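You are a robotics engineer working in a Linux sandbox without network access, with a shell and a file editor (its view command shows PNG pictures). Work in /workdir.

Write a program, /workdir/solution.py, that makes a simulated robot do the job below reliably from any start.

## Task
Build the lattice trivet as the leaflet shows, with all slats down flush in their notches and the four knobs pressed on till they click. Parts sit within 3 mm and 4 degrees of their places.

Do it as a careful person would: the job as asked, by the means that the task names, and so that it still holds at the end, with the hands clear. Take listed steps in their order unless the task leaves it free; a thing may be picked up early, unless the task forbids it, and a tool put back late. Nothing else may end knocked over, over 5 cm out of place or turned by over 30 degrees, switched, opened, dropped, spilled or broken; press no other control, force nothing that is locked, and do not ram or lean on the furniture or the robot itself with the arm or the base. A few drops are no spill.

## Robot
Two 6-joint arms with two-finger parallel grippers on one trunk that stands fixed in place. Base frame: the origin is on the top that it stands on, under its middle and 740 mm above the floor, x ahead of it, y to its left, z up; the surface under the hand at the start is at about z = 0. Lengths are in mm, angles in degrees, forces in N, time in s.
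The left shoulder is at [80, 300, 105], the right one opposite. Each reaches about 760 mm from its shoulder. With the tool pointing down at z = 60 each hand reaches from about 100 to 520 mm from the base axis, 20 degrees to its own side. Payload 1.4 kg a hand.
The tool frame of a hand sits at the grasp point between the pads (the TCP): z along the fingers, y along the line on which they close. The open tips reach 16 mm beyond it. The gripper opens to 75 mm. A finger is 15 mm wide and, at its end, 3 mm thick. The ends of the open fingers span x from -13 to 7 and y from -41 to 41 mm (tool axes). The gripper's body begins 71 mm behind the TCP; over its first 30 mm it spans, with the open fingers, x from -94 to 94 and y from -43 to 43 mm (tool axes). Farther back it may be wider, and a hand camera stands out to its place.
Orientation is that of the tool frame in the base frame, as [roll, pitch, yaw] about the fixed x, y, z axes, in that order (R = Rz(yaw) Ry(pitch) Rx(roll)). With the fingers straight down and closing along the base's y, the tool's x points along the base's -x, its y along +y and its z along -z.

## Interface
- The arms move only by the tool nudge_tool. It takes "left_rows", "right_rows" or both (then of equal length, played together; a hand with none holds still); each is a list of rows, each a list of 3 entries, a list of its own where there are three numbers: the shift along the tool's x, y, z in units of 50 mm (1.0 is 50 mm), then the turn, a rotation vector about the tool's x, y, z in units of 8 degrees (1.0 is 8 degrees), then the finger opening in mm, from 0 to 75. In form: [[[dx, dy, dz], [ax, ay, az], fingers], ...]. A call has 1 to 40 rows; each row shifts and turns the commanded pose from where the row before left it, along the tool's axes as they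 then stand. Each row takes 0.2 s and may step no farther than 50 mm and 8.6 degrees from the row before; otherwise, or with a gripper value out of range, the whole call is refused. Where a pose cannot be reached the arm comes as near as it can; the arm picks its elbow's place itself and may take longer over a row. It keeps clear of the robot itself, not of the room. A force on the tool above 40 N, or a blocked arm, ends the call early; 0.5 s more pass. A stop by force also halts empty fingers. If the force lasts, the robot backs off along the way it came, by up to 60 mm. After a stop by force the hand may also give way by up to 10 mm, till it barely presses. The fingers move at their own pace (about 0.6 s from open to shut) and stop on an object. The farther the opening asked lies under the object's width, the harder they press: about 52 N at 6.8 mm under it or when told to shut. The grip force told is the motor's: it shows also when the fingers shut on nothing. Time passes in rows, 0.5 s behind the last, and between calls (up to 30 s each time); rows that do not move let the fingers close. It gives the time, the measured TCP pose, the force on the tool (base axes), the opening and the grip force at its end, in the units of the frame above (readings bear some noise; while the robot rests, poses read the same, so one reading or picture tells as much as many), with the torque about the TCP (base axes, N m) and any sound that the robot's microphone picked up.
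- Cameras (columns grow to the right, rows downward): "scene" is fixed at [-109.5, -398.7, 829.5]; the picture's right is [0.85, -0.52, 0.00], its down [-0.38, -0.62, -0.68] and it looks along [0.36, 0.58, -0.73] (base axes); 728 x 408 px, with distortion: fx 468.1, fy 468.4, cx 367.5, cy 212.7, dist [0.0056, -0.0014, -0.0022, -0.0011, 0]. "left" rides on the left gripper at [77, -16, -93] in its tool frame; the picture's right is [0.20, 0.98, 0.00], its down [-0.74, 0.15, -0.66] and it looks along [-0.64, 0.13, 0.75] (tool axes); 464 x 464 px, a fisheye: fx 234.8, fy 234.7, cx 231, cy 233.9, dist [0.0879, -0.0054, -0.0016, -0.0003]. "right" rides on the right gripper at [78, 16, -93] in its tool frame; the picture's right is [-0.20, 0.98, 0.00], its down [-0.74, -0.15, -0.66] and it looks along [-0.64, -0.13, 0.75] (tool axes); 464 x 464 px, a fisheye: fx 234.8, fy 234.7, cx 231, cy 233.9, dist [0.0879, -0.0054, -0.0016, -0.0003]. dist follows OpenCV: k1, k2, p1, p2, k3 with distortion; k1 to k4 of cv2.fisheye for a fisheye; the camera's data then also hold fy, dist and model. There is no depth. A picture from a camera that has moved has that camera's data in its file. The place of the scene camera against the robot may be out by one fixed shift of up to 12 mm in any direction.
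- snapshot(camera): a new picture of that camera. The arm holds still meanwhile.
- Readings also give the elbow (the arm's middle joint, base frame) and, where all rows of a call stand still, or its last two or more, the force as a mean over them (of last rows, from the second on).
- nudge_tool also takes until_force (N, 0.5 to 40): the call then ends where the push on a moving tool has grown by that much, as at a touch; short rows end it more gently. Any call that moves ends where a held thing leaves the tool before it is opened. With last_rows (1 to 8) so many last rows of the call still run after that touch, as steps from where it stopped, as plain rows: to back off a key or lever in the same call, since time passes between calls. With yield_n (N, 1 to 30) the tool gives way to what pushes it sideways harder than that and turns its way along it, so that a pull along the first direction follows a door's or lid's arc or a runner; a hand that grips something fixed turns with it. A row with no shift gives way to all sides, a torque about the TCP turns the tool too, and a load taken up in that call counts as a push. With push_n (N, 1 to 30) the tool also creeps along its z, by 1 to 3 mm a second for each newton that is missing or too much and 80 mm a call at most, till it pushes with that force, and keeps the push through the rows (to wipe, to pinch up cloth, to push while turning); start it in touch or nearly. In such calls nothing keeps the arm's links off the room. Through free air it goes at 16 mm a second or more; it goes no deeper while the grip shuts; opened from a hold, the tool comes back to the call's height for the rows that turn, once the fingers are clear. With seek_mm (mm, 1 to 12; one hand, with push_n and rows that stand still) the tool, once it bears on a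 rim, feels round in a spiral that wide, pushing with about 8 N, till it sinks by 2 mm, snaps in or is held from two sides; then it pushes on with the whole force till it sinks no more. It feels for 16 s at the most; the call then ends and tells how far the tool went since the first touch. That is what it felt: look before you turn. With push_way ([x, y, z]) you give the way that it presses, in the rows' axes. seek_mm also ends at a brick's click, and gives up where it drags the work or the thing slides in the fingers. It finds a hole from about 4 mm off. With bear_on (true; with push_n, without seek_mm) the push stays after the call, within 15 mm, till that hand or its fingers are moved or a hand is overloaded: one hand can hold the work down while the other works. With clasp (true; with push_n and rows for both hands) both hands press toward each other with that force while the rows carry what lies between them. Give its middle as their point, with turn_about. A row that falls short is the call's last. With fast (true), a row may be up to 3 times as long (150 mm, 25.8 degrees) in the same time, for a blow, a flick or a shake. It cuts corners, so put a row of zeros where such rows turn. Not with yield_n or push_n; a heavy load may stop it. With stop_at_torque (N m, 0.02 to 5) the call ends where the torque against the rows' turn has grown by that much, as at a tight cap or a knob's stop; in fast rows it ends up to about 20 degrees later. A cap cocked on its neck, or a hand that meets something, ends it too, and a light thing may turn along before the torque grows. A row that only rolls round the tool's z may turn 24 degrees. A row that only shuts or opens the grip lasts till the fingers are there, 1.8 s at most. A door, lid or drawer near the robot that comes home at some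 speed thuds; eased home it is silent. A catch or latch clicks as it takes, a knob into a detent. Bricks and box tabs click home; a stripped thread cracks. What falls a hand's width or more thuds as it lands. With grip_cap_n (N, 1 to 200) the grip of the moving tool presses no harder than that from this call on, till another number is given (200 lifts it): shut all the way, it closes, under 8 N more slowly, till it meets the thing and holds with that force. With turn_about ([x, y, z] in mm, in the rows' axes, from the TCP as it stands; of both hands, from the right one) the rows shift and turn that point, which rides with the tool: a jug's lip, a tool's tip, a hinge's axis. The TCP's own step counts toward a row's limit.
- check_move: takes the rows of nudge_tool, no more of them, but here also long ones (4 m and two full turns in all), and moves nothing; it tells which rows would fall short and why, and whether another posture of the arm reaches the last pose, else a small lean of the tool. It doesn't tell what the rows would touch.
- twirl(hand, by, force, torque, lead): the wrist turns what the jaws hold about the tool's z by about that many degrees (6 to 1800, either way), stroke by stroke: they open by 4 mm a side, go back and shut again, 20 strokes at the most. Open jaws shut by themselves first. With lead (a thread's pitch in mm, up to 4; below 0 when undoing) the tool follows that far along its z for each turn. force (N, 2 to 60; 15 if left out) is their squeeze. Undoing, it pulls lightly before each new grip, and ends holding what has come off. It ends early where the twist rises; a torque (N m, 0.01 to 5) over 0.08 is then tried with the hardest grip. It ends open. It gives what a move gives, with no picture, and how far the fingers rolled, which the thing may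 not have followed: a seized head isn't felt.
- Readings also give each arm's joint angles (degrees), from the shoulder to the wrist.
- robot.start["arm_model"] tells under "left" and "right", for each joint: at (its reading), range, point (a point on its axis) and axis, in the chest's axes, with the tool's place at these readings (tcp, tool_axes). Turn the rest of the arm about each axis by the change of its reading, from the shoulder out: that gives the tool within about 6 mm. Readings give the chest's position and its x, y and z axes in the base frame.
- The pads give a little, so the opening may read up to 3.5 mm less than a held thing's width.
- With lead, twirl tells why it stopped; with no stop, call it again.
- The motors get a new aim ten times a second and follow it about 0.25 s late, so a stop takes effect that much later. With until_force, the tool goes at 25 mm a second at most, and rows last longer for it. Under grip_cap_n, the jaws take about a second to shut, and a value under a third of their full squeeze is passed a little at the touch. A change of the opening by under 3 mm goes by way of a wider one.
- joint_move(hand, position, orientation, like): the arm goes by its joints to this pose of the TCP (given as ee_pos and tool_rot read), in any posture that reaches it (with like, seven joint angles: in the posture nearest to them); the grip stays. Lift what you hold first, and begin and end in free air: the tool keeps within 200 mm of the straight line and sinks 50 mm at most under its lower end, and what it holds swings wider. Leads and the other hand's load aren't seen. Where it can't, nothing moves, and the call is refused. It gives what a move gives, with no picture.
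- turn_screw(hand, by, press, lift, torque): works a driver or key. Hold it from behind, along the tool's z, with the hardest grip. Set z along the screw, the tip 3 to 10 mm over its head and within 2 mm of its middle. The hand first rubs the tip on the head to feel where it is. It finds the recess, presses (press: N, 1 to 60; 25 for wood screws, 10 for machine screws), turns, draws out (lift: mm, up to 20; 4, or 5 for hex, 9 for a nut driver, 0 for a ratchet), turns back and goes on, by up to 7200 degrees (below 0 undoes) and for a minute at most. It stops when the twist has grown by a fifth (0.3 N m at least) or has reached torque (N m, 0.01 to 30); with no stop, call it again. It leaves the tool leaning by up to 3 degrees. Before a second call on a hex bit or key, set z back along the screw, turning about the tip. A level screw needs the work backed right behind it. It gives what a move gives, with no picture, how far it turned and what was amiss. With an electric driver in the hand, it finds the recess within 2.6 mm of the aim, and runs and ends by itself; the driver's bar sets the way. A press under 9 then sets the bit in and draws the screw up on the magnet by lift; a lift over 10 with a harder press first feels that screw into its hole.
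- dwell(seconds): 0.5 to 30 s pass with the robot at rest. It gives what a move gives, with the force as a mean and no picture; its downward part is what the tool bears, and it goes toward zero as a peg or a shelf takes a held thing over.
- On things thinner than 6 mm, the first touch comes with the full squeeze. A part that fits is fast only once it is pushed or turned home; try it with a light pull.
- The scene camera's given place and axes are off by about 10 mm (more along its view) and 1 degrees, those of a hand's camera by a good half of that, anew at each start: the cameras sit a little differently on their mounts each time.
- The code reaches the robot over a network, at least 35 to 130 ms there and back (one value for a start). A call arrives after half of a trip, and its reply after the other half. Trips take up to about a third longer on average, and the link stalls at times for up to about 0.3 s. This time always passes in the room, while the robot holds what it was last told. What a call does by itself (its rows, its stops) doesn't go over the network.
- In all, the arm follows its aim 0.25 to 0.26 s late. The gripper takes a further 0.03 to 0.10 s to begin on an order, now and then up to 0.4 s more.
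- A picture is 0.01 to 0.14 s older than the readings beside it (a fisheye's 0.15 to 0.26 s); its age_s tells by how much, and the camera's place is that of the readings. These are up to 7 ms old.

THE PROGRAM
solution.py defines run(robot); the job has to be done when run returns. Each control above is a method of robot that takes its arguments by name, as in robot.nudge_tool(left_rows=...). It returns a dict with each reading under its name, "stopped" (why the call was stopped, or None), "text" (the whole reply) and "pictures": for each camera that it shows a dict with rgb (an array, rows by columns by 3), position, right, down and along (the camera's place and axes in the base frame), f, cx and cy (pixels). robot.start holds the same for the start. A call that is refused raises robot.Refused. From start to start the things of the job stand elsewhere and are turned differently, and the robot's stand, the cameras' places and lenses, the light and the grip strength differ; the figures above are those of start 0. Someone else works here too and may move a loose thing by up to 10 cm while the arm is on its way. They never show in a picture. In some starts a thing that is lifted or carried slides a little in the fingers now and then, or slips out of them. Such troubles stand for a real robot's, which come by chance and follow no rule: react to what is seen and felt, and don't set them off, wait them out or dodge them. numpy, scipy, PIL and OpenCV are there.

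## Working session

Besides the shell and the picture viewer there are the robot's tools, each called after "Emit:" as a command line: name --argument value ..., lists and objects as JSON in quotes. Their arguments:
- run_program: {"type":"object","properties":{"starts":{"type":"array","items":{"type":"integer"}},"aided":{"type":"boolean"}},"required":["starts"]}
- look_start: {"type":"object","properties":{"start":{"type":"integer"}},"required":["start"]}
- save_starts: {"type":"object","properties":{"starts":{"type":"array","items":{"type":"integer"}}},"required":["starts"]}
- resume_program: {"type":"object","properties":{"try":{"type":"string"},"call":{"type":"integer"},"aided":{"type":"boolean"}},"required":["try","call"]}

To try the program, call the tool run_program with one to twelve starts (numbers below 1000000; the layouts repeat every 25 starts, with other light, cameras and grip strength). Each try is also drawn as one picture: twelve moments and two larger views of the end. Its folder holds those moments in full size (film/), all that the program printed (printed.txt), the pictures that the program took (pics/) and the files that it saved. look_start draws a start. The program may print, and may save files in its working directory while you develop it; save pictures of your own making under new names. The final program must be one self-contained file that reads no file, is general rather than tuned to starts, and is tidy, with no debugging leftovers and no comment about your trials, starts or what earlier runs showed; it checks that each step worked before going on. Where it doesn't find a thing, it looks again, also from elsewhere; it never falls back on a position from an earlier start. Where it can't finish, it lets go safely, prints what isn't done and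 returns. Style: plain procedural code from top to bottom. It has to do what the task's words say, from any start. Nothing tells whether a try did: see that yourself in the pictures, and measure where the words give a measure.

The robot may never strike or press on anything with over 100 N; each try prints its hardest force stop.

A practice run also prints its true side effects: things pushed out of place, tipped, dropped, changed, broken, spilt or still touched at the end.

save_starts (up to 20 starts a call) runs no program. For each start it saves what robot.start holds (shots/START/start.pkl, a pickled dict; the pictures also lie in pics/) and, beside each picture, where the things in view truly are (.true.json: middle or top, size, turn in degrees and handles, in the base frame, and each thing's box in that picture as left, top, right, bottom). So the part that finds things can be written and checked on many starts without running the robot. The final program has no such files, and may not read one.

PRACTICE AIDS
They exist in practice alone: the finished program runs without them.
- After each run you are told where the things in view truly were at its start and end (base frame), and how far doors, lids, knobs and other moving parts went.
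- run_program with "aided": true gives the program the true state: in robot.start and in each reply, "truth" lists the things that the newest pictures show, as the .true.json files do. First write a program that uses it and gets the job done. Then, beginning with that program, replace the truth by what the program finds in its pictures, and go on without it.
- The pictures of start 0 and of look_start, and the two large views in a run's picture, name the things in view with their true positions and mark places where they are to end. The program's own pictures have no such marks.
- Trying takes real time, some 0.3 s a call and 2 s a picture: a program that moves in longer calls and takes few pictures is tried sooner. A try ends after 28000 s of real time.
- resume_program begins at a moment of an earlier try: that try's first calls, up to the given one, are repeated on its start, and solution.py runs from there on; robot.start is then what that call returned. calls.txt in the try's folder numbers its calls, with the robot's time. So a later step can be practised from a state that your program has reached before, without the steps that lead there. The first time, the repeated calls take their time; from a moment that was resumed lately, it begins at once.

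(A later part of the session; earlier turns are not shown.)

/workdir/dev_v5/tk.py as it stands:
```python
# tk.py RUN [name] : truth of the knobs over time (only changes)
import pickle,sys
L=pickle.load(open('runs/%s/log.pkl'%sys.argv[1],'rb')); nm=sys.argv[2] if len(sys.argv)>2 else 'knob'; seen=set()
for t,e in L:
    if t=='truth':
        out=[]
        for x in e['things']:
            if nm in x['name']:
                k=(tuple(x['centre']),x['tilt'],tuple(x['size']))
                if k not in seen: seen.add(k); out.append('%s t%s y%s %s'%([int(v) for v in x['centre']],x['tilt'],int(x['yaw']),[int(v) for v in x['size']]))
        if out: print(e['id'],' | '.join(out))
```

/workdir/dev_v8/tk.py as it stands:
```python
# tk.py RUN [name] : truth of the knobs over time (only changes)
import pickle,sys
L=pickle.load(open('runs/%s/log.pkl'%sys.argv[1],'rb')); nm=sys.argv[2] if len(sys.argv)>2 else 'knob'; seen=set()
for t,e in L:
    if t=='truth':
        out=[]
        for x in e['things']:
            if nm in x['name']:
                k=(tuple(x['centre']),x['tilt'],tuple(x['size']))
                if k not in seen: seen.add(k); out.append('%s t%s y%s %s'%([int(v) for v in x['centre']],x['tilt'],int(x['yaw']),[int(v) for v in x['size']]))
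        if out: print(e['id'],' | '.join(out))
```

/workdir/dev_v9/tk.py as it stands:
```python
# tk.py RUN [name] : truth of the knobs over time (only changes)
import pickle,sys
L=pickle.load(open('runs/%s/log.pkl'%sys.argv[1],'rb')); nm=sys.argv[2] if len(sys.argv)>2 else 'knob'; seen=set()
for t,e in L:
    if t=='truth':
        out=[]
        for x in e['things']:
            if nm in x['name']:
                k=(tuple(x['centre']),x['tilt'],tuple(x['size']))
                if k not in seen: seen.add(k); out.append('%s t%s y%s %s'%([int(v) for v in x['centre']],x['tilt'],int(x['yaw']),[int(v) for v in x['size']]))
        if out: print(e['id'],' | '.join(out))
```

Emit:
run_program --starts '[1000,1004,312,313,314,316,317,319,320,322,323,324]' --aided true

```text
start 1000: the program ran to its end; ended at 948 s after 467 calls; force stops 0; side effects: none; picture: runs/027_start1000/film.png
truly, at the start (base frame, mm): trivet frame middle [246.0, 233.0, 18.0], turned -95.0 degrees; long slat middle [111.0, 503.0, 10.0], turned -90.0 degrees; long slat middle [175.0, 542.0, 10.0], turned -104.0 degrees; long slat middle [259.0, 546.0, 10.0], turned -80.0 degrees; long slat middle [313.0, 512.0, 10.0], turned -90.0 degrees; short slat middle [238.0, -76.0, 10.0], turned -3.0 degrees; short slat middle [272.0, 66.0, 10.0], turned 6.0 degrees; short slat middle [272.0, 12.0, 10.0], turned -1.0 degrees; short slat middle [272.0, -138.0, 10.0], turned -4.0 degrees; short slat middle [258.0, -28.0, 10.0], turned -5.0 degrees; corner knob middle [435.0, 531.0, 11.0], turned 125.0 degrees; corner knob middle [434.0, 429.0, 11.0], turned 57.0 degrees; corner knob middle [359.0, 482.0, 11.0], turned 67.0 degrees; corner knob middle [349.0, 429.0,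 11.0], turned 111.0 degrees; tall glass middle [618.0, -279.0, 75.0], turned -70.0 degrees; art brush middle [627.0, -261.0, 125.0], turned 25.0 degrees
truly, at the end (base frame, mm): trivet frame middle [246.0, 233.0, 18.0], turned -95.0 degrees; long slat middle [264.0, 231.0, 18.0], turned 85.0 degrees; long slat middle [300.0, 228.0, 18.0], turned 85.0 degrees; long slat middle [228.0, 234.0, 18.0], turned 85.0 degrees; long slat middle [192.0, 237.0, 18.0], turned -95.0 degrees; short slat middle [252.0, 308.0, 18.0], turned -5.0 degrees; short slat middle [243.0, 195.0, 18.0], turned -5.0 degrees; short slat middle [246.0, 233.0, 18.0], turned -5.0 degrees; short slat middle [249.0, 271.0, 18.0], turned -5.0 degrees; short slat middle [240.0, 157.0, 18.0], turned -5.0 degrees; corner knob middle [146.0, 127.0, 39.0], turned 125.0 degrees; corner knob middle [327.0, 112.0, 39.0], turned 2.0 degrees; corner knob middle [346.0, 339.0, 39.0], turned 44.0 degrees; corner knob middle [165.0, 354.0, 39.0], turned 147.0 degrees; leaflet middle [548.0, 110.0, 133.0], turned -80.0 degrees

start 1004: the program ran to its end; ended at 1095 s after 571 calls; force stops 0; side effects: none; picture: runs/027_start1004/film.png
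truly, at the start (base frame, mm): trivet frame middle [375.0, 175.0, 18.0], turned -137.0 degrees; long slat middle [381.0, 410.0, 10.0], turned -149.0 degrees; long slat middle [517.0, 452.0, 10.0], turned -131.0 degrees; long slat middle [530.0, 410.0, 10.0], turned -134.0 degrees; long slat middle [601.0, 403.0, 10.0], turned -138.0 degrees; short slat middle [70.0, 54.0, 10.0], turned -51.0 degrees; short slat middle [262.0, 47.0, 10.0], turned -48.0 degrees; short slat middle [220.0, 17.0, 10.0], turned -39.0 degrees; short slat middle [209.0, -154.0, 10.0], turned -12.0 degrees; short slat middle [177.0, 3.0, 10.0], turned -45.0 degrees; corner knob middle [636.0, 367.0, 11.0], turned 22.0 degrees; corner knob middle [685.0, 253.0, 11.0], turned 48.0 degrees; corner knob middle [578.0, 308.0, 11.0], turned 41.0 degrees; corner knob middle [485.0, 299.0, 11.0], turned 26.0 degrees; art brush middle [258.0, -416.0, 125.0], turned -20.0 degrees; art brush middle [261.0, -429.0, 126.0], turned -17.0 degrees
truly, at the end (base frame, mm): trivet frame middle [375.0, 176.0, 18.0], turned -137.0 degrees; long slat middle [411.0, 136.0, 18.0], turned -137.0 degrees; long slat middle [387.0, 163.0, 18.0], turned -137.0 degrees; long slat middle [362.0, 189.0, 18.0], turned -137.0 degrees; long slat middle [338.0, 216.0, 18.0], turned -137.0 degrees; short slat middle [430.0, 227.0, 18.0], turned -47.0 degrees; short slat middle [346.0, 150.0, 18.0], turned -47.0 degrees; short slat middle [318.0, 124.0, 18.0], turned -47.0 degrees; short slat middle [402.0, 201.0, 18.0], turned 133.0 degrees; short slat middle [375.0, 176.0, 18.0], turned -47.0 degrees; corner knob middle [352.0, 32.0, 39.0], turned -22.0 degrees; corner knob middle [229.0, 166.0, 39.0], turned 4.0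 degrees; corner knob middle [520.0, 186.0, 39.0], turned 24.0 degrees; corner knob middle [397.0, 320.0, 39.0], turned -75.0 degrees; art brush middle [258.0, -416.0, 125.0], turned -20.0 degrees; art brush middle [261.0, -429.0, 126.0], turned -17.0 degrees

start 312: the program ran to its end; ended at 842 s after 417 calls; force stops 0; side effects: none; picture: runs/027_start312/film.png
truly, at the start (base frame, mm): trivet frame middle [237.0, 242.0, 18.0], turned -93.0 degrees; long slat middle [145.0, 545.0, 10.0], turned -109.0 degrees; long slat middle [220.0, 534.0, 10.0], turned -92.0 degrees; long slat middle [281.0, 550.0, 10.0], turned -91.0 degrees; long slat middle [318.0, 515.0, 10.0], turned -87.0 degrees; short slat middle [266.0, -62.0, 10.0], turned 1.0 degrees; short slat middle [306.0, 62.0, 10.0], turned 2.0 degrees; short slat middle [298.0, 23.0, 10.0], turned -4.0 degrees; short slat middle [200.0, -137.0, 10.0], turned -28.0 degrees; short slat middle [238.0, -23.0, 10.0], turned -3.0 degrees; corner knob middle [441.0, 572.0, 11.0], turned 80.0 degrees; corner knob middle [381.0, 522.0, 11.0], turned 95.0 degrees; corner knob middle [359.0, 468.0, 11.0], turned 80.0 degrees; corner knob middle [377.0, 382.0, 11.0], turned 101.0 degrees; tall glass middle [618.0, -279.0, 75.0], turned -70.0 degrees; art brush middle [627.0, -261.0, 125.0], turned 25.0 degrees
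truly, at the end (base frame, mm): trivet frame middle [236.0, 242.0, 18.0], turned -93.0 degrees; long slat middle [290.0, 240.0, 18.0], turned 87.0 degrees; long slat middle [254.0, 241.0, 18.0], turned 87.0 degrees; long slat middle [218.0, 243.0, 18.0], turned 87.0 degrees; long slat middle [182.0, 245.0, 18.0], turned -93.0 degrees; short slat middle [240.0, 318.0, 18.0], turned 177.0 degrees; short slat middle [234.0, 204.0, 18.0], turned -3.0 degrees; short slat middle [232.0, 166.0, 18.0], turned -3.0 degrees; short slat middle [238.0, 280.0, 18.0], turned 177.0 degrees; short slat middle [236.0, 242.0, 18.0], turned -3.0 degrees; corner knob middle [139.0, 133.0, 39.0], turned -54.0 degrees; corner knob middle [333.0, 352.0, 39.0], turned 56.0 degrees; corner knob middle [151.0, 361.0, 39.0], turned 112.0 degrees; corner knob middle [321.0, 124.0, 39.0], turned 3.0 degrees; leaflet middle [533.0, 321.0, 133.0], turned -93.0 degrees

start 313: the program ran to its end; ended at 907 s after 468 calls; force stops 0; side effects: none; picture: runs/027_start313/film.png
truly, at the start (base frame, mm): trivet frame middle [335.0, 194.0, 18.0], turned -127.0 degrees; long slat middle [457.0, 491.0, 10.0], turned -104.0 degrees; long slat middle [531.0, 416.0, 10.0], turned -135.0 degrees; long slat middle [549.0, 384.0, 10.0], turned -136.0 degrees; long slat middle [612.0, 381.0, 10.0], turned -139.0 degrees; short slat middle [103.0, 10.0, 10.0], turned -46.0 degrees; short slat middle [237.0, 53.0, 10.0], turned -43.0 degrees; short slat middle [223.0, 15.0, 10.0], turned -44.0 degrees; short slat middle [149.0, -149.0, 10.0], turned -73.0 degrees; short slat middle [190.0, -23.0, 10.0], turned -45.0 degrees; corner knob middle [728.0, 277.0, 11.0], turned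 59.0 degrees; corner knob middle [642.0, 297.0, 11.0], turned 52.0 degrees; corner knob middle [646.0, 217.0, 11.0], turned 12.0 degrees; corner knob middle [546.0, 162.0, 11.0], turned 31.0 degrees; art brush middle [258.0, -416.0, 125.0], turned -20.0 degrees; art brush middle [261.0, -429.0, 126.0], turned -17.0 degrees
truly, at the end (base frame, mm): trivet frame middle [335.0, 194.0, 18.0], turned -127.0 degrees; long slat middle [378.0, 162.0, 18.0], turned -127.0 degrees; long slat middle [349.0, 183.0, 18.0], turned -127.0 degrees; long slat middle [321.0, 205.0, 18.0], turned -127.0 degrees; long slat middle [292.0, 227.0, 18.0], turned -127.0 degrees; short slat middle [381.0, 255.0, 18.0], turned -37.0 degrees; short slat middle [312.0, 164.0, 18.0], turned -37.0 degrees; short slat middle [289.0, 134.0, 18.0], turned -37.0 degrees; short slat middle [358.0, 224.0, 18.0], turned -37.0 degrees; short slat middle [335.0, 194.0, 18.0], turned -37.0 degrees; corner knob middle [194.0, 158.0, 39.0], turned 82.0 degrees; corner knob middle [476.0, 230.0, 39.0], turned 21.0 degrees; corner knob middle [339.0, 48.0, 39.0], turned 44.0 degrees; corner knob middle [331.0, 340.0, 39.0], turned 169.0 degrees; art brush middle [258.0, -416.0, 125.0], turned -20.0 degrees; art brush middle [261.0, -429.0, 126.0], turned -17.0 degrees

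start 314: the program ran to its end; ended at 922 s after 456 calls; force stops 0; side effects: none; picture: runs/027_start314/film.png
truly, at the start (base frame, mm): trivet frame middle [244.0, 172.0, 18.0], turned -88.0 degrees; long slat middle [153.0, 467.0, 10.0], turned -104.0 degrees; long slat middle [235.0, 473.0, 10.0], turned -91.0 degrees; long slat middle [269.0, 462.0, 10.0], turned -90.0 degrees; long slat middle [314.0, 451.0, 10.0], turned -95.0 degrees; short slat middle [343.0, -119.0, 10.0], turned -7.0 degrees; short slat middle [233.0, 19.0, 10.0], turned 1.0 degrees; short slat middle [267.0, -41.0, 10.0], turned 1.0 degrees; short slat middle [345.0, -203.0, 10.0], turned 16.0 degrees; short slat middle [263.0, -74.0, 10.0], turned 2.0 degrees; corner knob middle [486.0, 467.0, 11.0], turned 73.0 degrees; corner knob middle [364.0, 463.0, 11.0], turned 99.0 degrees; corner knob middle [359.0, 409.0, 11.0], turned 98.0 degrees; corner knob middle [363.0, 350.0, 11.0], turned 90.0 degrees; tall glass middle [618.0, -329.0, 75.0], turned -70.0 degrees; masking tape middle [620.0, 690.0, 13.0], turned -120.0 degrees
truly, at the end (base frame, mm): trivet frame middle [244.0, 171.0, 18.0], turned -88.0 degrees; long slat middle [297.0, 173.0, 18.0], turned 92.0 degrees; long slat middle [190.0, 170.0, 18.0], turned 92.0 degrees; long slat middle [226.0, 170.0, 18.0], turned 92.0 degrees; long slat middle [261.0, 172.0, 18.0], turned 92.0 degrees; short slat middle [244.0, 171.0, 18.0], turned 2.0 degrees; short slat middle [242.0, 209.0, 18.0], turned 2.0 degrees; short slat middle [241.0, 247.0, 18.0], turned 2.0 degrees; short slat middle [245.0, 133.0, 18.0], turned -178.0 degrees; short slat middle [246.0, 95.0, 18.0], turned 2.0 degrees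; corner knob middle [331.0, 288.0, 39.0], turned 49.0 degrees; corner knob middle [149.0, 283.0, 39.0], turned 119.0 degrees; corner knob middle [156.0, 55.0, 39.0], turned 8.0 degrees; corner knob middle [338.0, 60.0, 39.0], turned 18.0 degrees; leaflet middle [530.0, 183.0, 133.0], turned -103.0 degrees; art brush middle [627.0, -311.0, 125.0], turned 25.0 degrees

start 316: the program ran to its end; ended at 1498 s after 826 calls; force stops 0; side effects: none; picture: runs/027_start316/film.png
truly, at the start (base frame, mm): trivet frame middle [365.0, 179.0, 18.0], turned -133.0 degrees; long slat middle [490.0, 438.0, 10.0], turned -131.0 degrees; long slat middle [390.0, 461.0, 10.0], turned -137.0 degrees; long slat middle [543.0, 390.0, 10.0], turned -144.0 degrees; long slat middle [606.0, 357.0, 10.0], turned -134.0 degrees; short slat middle [217.0, -106.0, 10.0], turned -41.0 degrees; short slat middle [256.0, 46.0, 10.0], turned -44.0 degrees; short slat middle [229.0, 13.0, 10.0], turned -47.0 degrees; short slat middle [169.0, -157.0, 10.0], turned -57.0 degrees; short slat middle [175.0, 9.0, 10.0], turned -51.0 degrees; corner knob middle [684.0, 375.0, 11.0], turned 40.0 degrees; corner knob middle [638.0, 330.0, 11.0], turned 38.0 degrees; corner knob middle [581.0, 277.0, 11.0], turned 32.0 degrees; corner knob middle [557.0, 243.0, 11.0], turned 53.0 degrees; art brush middle [258.0, -416.0, 125.0], turned -20.0 degrees; tall glass middle [240.0, -422.0, 75.0], turned -115.0 degrees
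truly, at the end (base frame, mm): trivet frame middle [358.0, 186.0, 18.0], turned -133.0 degrees; long slat middle [371.0, 174.0, 18.0], turned -133.0 degrees; long slat middle [397.0, 149.0, 18.0], turned -133.0 degrees; long slat middle [345.0, 199.0, 18.0], turned -133.0 degrees; long slat middle [318.0, 223.0, 18.0], turned -133.0 degrees; short slat middle [410.0, 242.0, 18.0], turned -43.0 degrees; short slat middle [332.0, 159.0, 18.0], turned -43.0 degrees; short slat middle [306.0, 131.0, 18.0], turned -43.0 degrees; short slat middle [384.0, 214.0, 18.0], turned -43.0 degrees; short slat middle [358.0, 187.0, 18.0], turned -43.0 degrees; corner knob middle [213.0, 165.0, 39.0], turned -123.0 degrees; corner knob middle [347.0, 41.0, 39.0], turned 23.0 degrees; corner knob middle [502.0, 208.0, 39.0], turned 14.0 degrees; corner knob middle [369.0, 332.0, 39.0], turned 179.0 degrees; art brush middle [258.0, -416.0, 125.0], turned -20.0 degrees; art brush middle [261.0, -429.0, 126.0], turned -17.0 degrees

start 317: the program ran to its end; ended at 841 s after 420 calls; force stops 0; side effects: none; picture: runs/027_start317/film.png
truly, at the start (base frame, mm): trivet frame middle [242.0, 228.0, 18.0], turned -90.0 degrees; long slat middle [116.0, 527.0, 10.0], turned -87.0 degrees; long slat middle [207.0, 530.0, 10.0], turned -89.0 degrees; long slat middle [255.0, 523.0, 10.0], turned -94.0 degrees; long slat middle [292.0, 512.0, 10.0], turned -90.0 degrees; short slat middle [345.0, -62.0, 10.0], turned -4.0 degrees; short slat middle [241.0, 72.0, 10.0], turned 3.0 degrees; short slat middle [183.0, 23.0, 10.0], turned -5.0 degrees; short slat middle [187.0, -140.0, 10.0], turned -18.0 degrees; short slat middle [273.0, -23.0, 10.0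], turned 0.0 degrees; corner knob middle [384.0, 594.0, 11.0], turned 66.0 degrees; corner knob middle [412.0, 534.0, 11.0], turned 81.0 degrees; corner knob middle [330.0, 470.0, 11.0], turned 85.0 degrees; corner knob middle [331.0, 392.0, 11.0], turned 93.0 degrees; tall glass middle [618.0, -279.0, 75.0], turned -70.0 degrees; art brush middle [627.0, -261.0, 125.0], turned 25.0 degrees
truly, at the end (base frame, mm): trivet frame middle [242.0, 228.0, 18.0], turned -89.0 degrees; long slat middle [295.0, 229.0, 18.0], turned 91.0 degrees; long slat middle [187.0, 228.0, 18.0], turned -89.0 degrees; long slat middle [223.0, 228.0, 18.0], turned 91.0 degrees; long slat middle [259.0, 229.0, 18.0], turned 91.0 degrees; short slat middle [243.0, 152.0, 18.0], turned 1.0 degrees; short slat middle [241.0, 266.0, 18.0], turned 1.0 degrees; short slat middle [240.0, 304.0, 18.0], turned 1.0 degrees; short slat middle [242.0, 190.0, 18.0], turned 1.0 degrees; short slat middle [241.0, 228.0, 18.0], turned 1.0 degrees; corner knob middle [149.0, 341.0, 39.0], turned -171.0 degrees; corner knob middle [331.0, 344.0, 39.0], turned 51.0 degrees; corner knob middle [334.0, 116.0, 39.0], turned 13.0 degrees; corner knob middle [152.0, 113.0, 39.0], turned -21.0 degrees; leaflet middle [508.0, 253.0, 133.0], turned -89.0 degrees

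start 319: the program ran to its end; ended at 897 s after 616 calls; force stops 0; side effects: none; picture: runs/027_start319/film.png
truly, at the start (base frame, mm): trivet frame middle [271.0, 173.0, 18.0], turned -95.0 degrees; long slat middle [132.0, 462.0, 10.0], turned -87.0 degrees; long slat middle [199.0, 466.0, 10.0], turned -86.0 degrees; long slat middle [271.0, 465.0, 10.0], turned -86.0 degrees; long slat middle [326.0, 498.0, 10.0], turned -90.0 degrees; short slat middle [336.0, -117.0, 10.0], turned -3.0 degrees; short slat middle [258.0, 1.0, 10.0], turned 2.0 degrees; short slat middle [279.0, -43.0, 10.0], turned -2.0 degrees; short slat middle [269.0, -180.0, 10.0], turned -18.0 degrees; short slat middle [314.0, -80.0, 10.0], turned 3.0 degrees; corner knob middle [400.0, 545.0, 11.0], turned 80.0 degrees; corner knob middle [414.0, 383.0, 11.0], turned 70.0 degrees; corner knob middle [374.0, 424.0, 11.0], turned 89.0 degrees; corner knob middle [439.0, 342.0, 11.0], turned 91.0 degrees; tall glass middle [618.0, -329.0, 75.0], turned -70.0 degrees
truly, at the end (base frame, mm): trivet frame middle [271.0, 173.0, 18.0], turned -95.0 degrees; long slat middle [217.0, 178.0, 18.0], turned 85.0 degrees; long slat middle [325.0, 169.0, 18.0], turned 85.0 degrees; long slat middle [289.0, 172.0, 18.0], turned 85.0 degrees; long slat middle [253.0, 175.0, 18.0], turned 85.0 degrees; short slat middle [277.0, 249.0, 18.0], turned -5.0 degrees; short slat middle [268.0, 135.0, 18.0], turned 175.0 degrees; short slat middle [271.0, 173.0, 18.0], turned -5.0 degrees; short slat middle [274.0, 211.0, 18.0], turned 175.0 degrees; short slat middle [265.0, 98.0, 18.0], turned -5.0 degrees; corner knob middle [372.0, 279.0, 39.0], turned 37.0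 degrees; corner knob middle [414.0, 383.0, 11.0], turned 70.0 degrees; corner knob middle [190.0, 295.0, 39.0], turned 127.0 degrees; corner knob middle [352.0, 52.0, 39.0], turned 69.0 degrees; leaflet middle [570.0, 146.0, 133.0], turned -90.0 degrees; art brush middle [627.0, -311.0, 125.0], turned 25.0 degrees

start 320: the program ran to its end; ended at 1653 s after 840 calls; force stops 0; side effects: none; picture: runs/027_start320/film.png
truly, at the start (base frame, mm): trivet frame middle [387.0, 161.0, 18.0], turned -135.0 degrees; long slat middle [325.0, 434.0, 10.0], turned -107.0 degrees; long slat middle [411.0, 380.0, 10.0], turned -138.0 degrees; long slat middle [527.0, 420.0, 10.0], turned -135.0 degrees; long slat middle [670.0, 280.0, 10.0], turned -135.0 degrees; short slat middle [123.0, -7.0, 10.0], turned -53.0 degrees; short slat middle [159.0, 140.0, 10.0], turned -47.0 degrees; short slat middle [228.0, 15.0, 10.0], turned -49.0 degrees; short slat middle [160.0, -129.0, 10.0], turned -43.0 degrees; short slat middle [179.0, -2.0, 10.0], turned -45.0 degrees; corner knob middle [716.0, 241.0, 11.0], turned 58.0 degrees; corner knob middle [643.0, 168.0, 11.0], turned 66.0 degrees; corner knob middle [601.0, 145.0, 11.0], turned 51.0 degrees; corner knob middle [568.0, 278.0, 11.0], turned 56.0 degrees; art brush middle [258.0, -416.0, 125.0], turned -20.0 degrees; art brush middle [261.0, -429.0, 126.0], turned -17.0 degrees
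truly, at the end (base frame, mm): trivet frame middle [387.0, 162.0, 18.0], turned -135.0 degrees; long slat middle [425.0, 124.0, 18.0], turned 45.0 degrees; long slat middle [399.0, 150.0, 18.0], turned -135.0 degrees; long slat middle [374.0, 175.0, 18.0], turned -135.0 degrees; long slat middle [349.0, 201.0, 18.0], turned -135.0 degrees; short slat middle [441.0, 216.0, 18.0], turned -45.0 degrees; short slat middle [360.0, 136.0, 18.0], turned -45.0 degrees; short slat middle [333.0, 109.0, 18.0], turned -45.0 degrees; short slat middle [414.0, 189.0, 18.0], turned -45.0 degrees; short slat middle [387.0, 162.0, 18.0], turned -45.0 degrees; corner knob middle [242.0, 147.0, 39.0], turned 102.0 degrees; corner knob middle [370.0, 17.0, 39.0], turned 73.0 degrees; corner knob middle [532.0, 178.0, 39.0], turned 25.0 degrees; corner knob middle [404.0, 307.0, 39.0], turned 175.0 degrees; art brush middle [258.0, -416.0, 125.0], turned -20.0 degrees; art brush middle [261.0, -429.0, 126.0], turned -17.0 degrees

start 322: the program ran to its end; ended at 803 s after 420 calls; force stops 0; side effects: none; picture: runs/027_start322/film.png
truly, at the start (base frame, mm): trivet frame middle [343.0, 202.0, 18.0], turned -131.0 degrees; long slat middle [380.0, 481.0, 10.0], turned -118.0 degrees; long slat middle [527.0, 424.0, 10.0], turned -137.0 degrees; long slat middle [485.0, 455.0, 10.0], turned -137.0 degrees; long slat middle [575.0, 408.0, 10.0], turned -129.0 degrees; short slat middle [147.0, -14.0, 10.0], turned -48.0 degrees; short slat middle [210.0, 93.0, 10.0], turned -48.0 degrees; short slat middle [234.0, 10.0, 10.0], turned -43.0 degrees; short slat middle [132.0, -89.0, 10.0], turned -63.0 degrees; short slat middle [185.0, 6.0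, 10.0], turned -49.0 degrees; corner knob middle [713.0, 313.0, 11.0], turned 57.0 degrees; corner knob middle [504.0, 268.0, 11.0], turned 55.0 degrees; corner knob middle [581.0, 308.0, 11.0], turned 8.0 degrees; corner knob middle [542.0, 239.0, 11.0], turned 31.0 degrees; art brush middle [258.0, -416.0, 125.0], turned -20.0 degrees; art brush middle [261.0, -429.0, 126.0], turned -17.0 degrees
truly, at the end (base frame, mm): trivet frame middle [344.0, 202.0, 18.0], turned -131.0 degrees; long slat middle [385.0, 167.0, 18.0], turned -131.0 degrees; long slat middle [330.0, 214.0, 18.0], turned -131.0 degrees; long slat middle [357.0, 191.0, 18.0], turned -131.0 degrees; long slat middle [303.0, 237.0, 18.0], turned -131.0 degrees; short slat middle [393.0, 260.0, 18.0], turned -41.0 degrees; short slat middle [319.0, 173.0, 18.0], turned -41.0 degrees; short slat middle [294.0, 145.0, 18.0], turned -41.0 degrees; short slat middle [368.0, 231.0, 18.0], turned -41.0 degrees; short slat middle [344.0, 202.0, 18.0], turned -41.0 degrees; corner knob middle [201.0, 175.0, 39.0], turned 97.0 degrees; corner knob middle [349.0, 348.0, 39.0], turned -16.0 degrees; corner knob middle [487.0, 229.0, 39.0], turned -28.0 degrees; corner knob middle [339.0, 56.0, 39.0], turned -40.0 degrees; art brush middle [258.0, -416.0, 125.0], turned -20.0 degrees; art brush middle [261.0, -429.0, 126.0], turned -17.0 degrees

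start 323: the program ran to its end; ended at 883 s after 464 calls; force stops 0; side effects: none; picture: runs/027_start323/film.png
truly, at the start (base frame, mm): trivet frame middle [327.0, 196.0, 18.0], turned -140.0 degrees; long slat middle [477.0, 452.0, 10.0], turned -131.0 degrees; long slat middle [507.0, 408.0, 10.0], turned -138.0 degrees; long slat middle [581.0, 409.0, 10.0], turned -135.0 degrees; long slat middle [622.0, 269.0, 10.0], turned -133.0 degrees; short slat middle [185.0, -58.0, 10.0], turned -42.0 degrees; short slat middle [204.0, 84.0, 10.0], turned -47.0 degrees; short slat middle [208.0, 34.0, 10.0], turned -45.0 degrees; short slat middle [146.0, -136.0, 10.0], turned -28.0 degrees; short slat middle [141.0, 36.0, 10.0], turned -45.0 degrees; corner knob middle [659.0, 366.0, 11.0], turned 62.0 degrees; corner knob middle [497.0, 269.0, 11.0], turned 14.0 degrees; corner knob middle [577.0, 339.0, 11.0], turned 18.0 degrees; corner knob middle [552.0, 291.0, 11.0], turned 33.0 degrees; art brush middle [258.0, -416.0, 125.0], turned -20.0 degrees; art brush middle [261.0, -429.0, 126.0], turned -17.0 degrees
truly, at the end (base frame, mm): trivet frame middle [327.0, 196.0, 18.0], turned -140.0 degrees; long slat middle [362.0, 155.0, 18.0], turned -140.0 degrees; long slat middle [339.0, 182.0, 18.0], turned -140.0 degrees; long slat middle [316.0, 210.0, 18.0], turned -140.0 degrees; long slat middle [293.0, 238.0, 18.0], turned -140.0 degrees; short slat middle [386.0, 245.0, 18.0], turned -50.0 degrees; short slat middle [298.0, 172.0, 18.0], turned -50.0 degrees; short slat middle [269.0, 148.0, 18.0], turned -50.0 degrees; short slat middle [356.0, 221.0, 18.0], turned -50.0 degrees; short slat middle [327.0, 196.0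, 18.0], turned -50.0 degrees; corner knob middle [182.0, 193.0, 39.0], turned 52.0 degrees; corner knob middle [357.0, 339.0, 39.0], turned 118.0 degrees; corner knob middle [298.0, 53.0, 39.0], turned -94.0 degrees; corner knob middle [473.0, 199.0, 39.0], turned 19.0 degrees; art brush middle [258.0, -416.0, 125.0], turned -20.0 degrees; art brush middle [261.0, -429.0, 126.0], turned -17.0 degrees

start 324: the program ran to its end; ended at 1272 s after 628 calls; force stops 0; side effects: none; picture: runs/027_start324/film.png
truly, at the start (base frame, mm): trivet frame middle [372.0, 172.0, 18.0], turned -136.0 degrees; long slat middle [347.0, 410.0, 10.0], turned -121.0 degrees; long slat middle [525.0, 469.0, 10.0], turned -126.0 degrees; long slat middle [552.0, 400.0, 10.0], turned -129.0 degrees; long slat middle [609.0, 373.0, 10.0], turned -137.0 degrees; short slat middle [144.0, -40.0, 10.0], turned -45.0 degrees; short slat middle [262.0, 55.0, 10.0], turned -40.0 degrees; short slat middle [184.0, 62.0, 10.0], turned -48.0 degrees; short slat middle [117.0, -126.0, 10.0], turned -14.0 degrees; short slat middle [191.0, -36.0, 10.0], turned -47.0 degrees; corner knob middle [729.0, 310.0, 11.0], turned 6.0 degrees; corner knob middle [660.0, 270.0, 11.0], turned 28.0 degrees; corner knob middle [608.0, 316.0, 11.0], turned 39.0 degrees; corner knob middle [549.0, 254.0, 11.0], turned 29.0 degrees; art brush middle [258.0, -416.0, 125.0], turned -20.0 degrees; art brush middle [261.0, -429.0, 126.0], turned -17.0 degrees
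truly, at the end (base frame, mm): trivet frame middle [372.0, 171.0, 18.0], turned -136.0 degrees; long slat middle [410.0, 132.0, 18.0], turned -136.0 degrees; long slat middle [385.0, 158.0, 18.0], turned 44.0 degrees; long slat middle [360.0, 184.0, 18.0], turned -136.0 degrees; long slat middle [334.0, 210.0, 18.0], turned -136.0 degrees; short slat middle [427.0, 224.0, 18.0], turned -46.0 degrees; short slat middle [345.0, 144.0, 18.0], turned -46.0 degrees; short slat middle [372.0, 171.0, 18.0], turned -46.0 degrees; short slat middle [399.0, 197.0, 18.0], turned -46.0 degrees; short slat middle [318.0, 118.0, 18.0], turned -46.0 degrees; corner knob middle [227.0, 157.0, 39.0], turned 27.0 degrees; corner knob middle [353.0, 26.0, 39.0], turned -59.0 degrees; corner knob middle [517.0, 184.0, 39.0], turned -114.0 degrees; corner knob middle [391.0, 315.0, 39.0], turned 134.0 degrees; art brush middle [258.0, -416.0, 125.0], turned -20.0 degrees; art brush middle [261.0, -429.0, 126.0], turned -17.0 degrees
```

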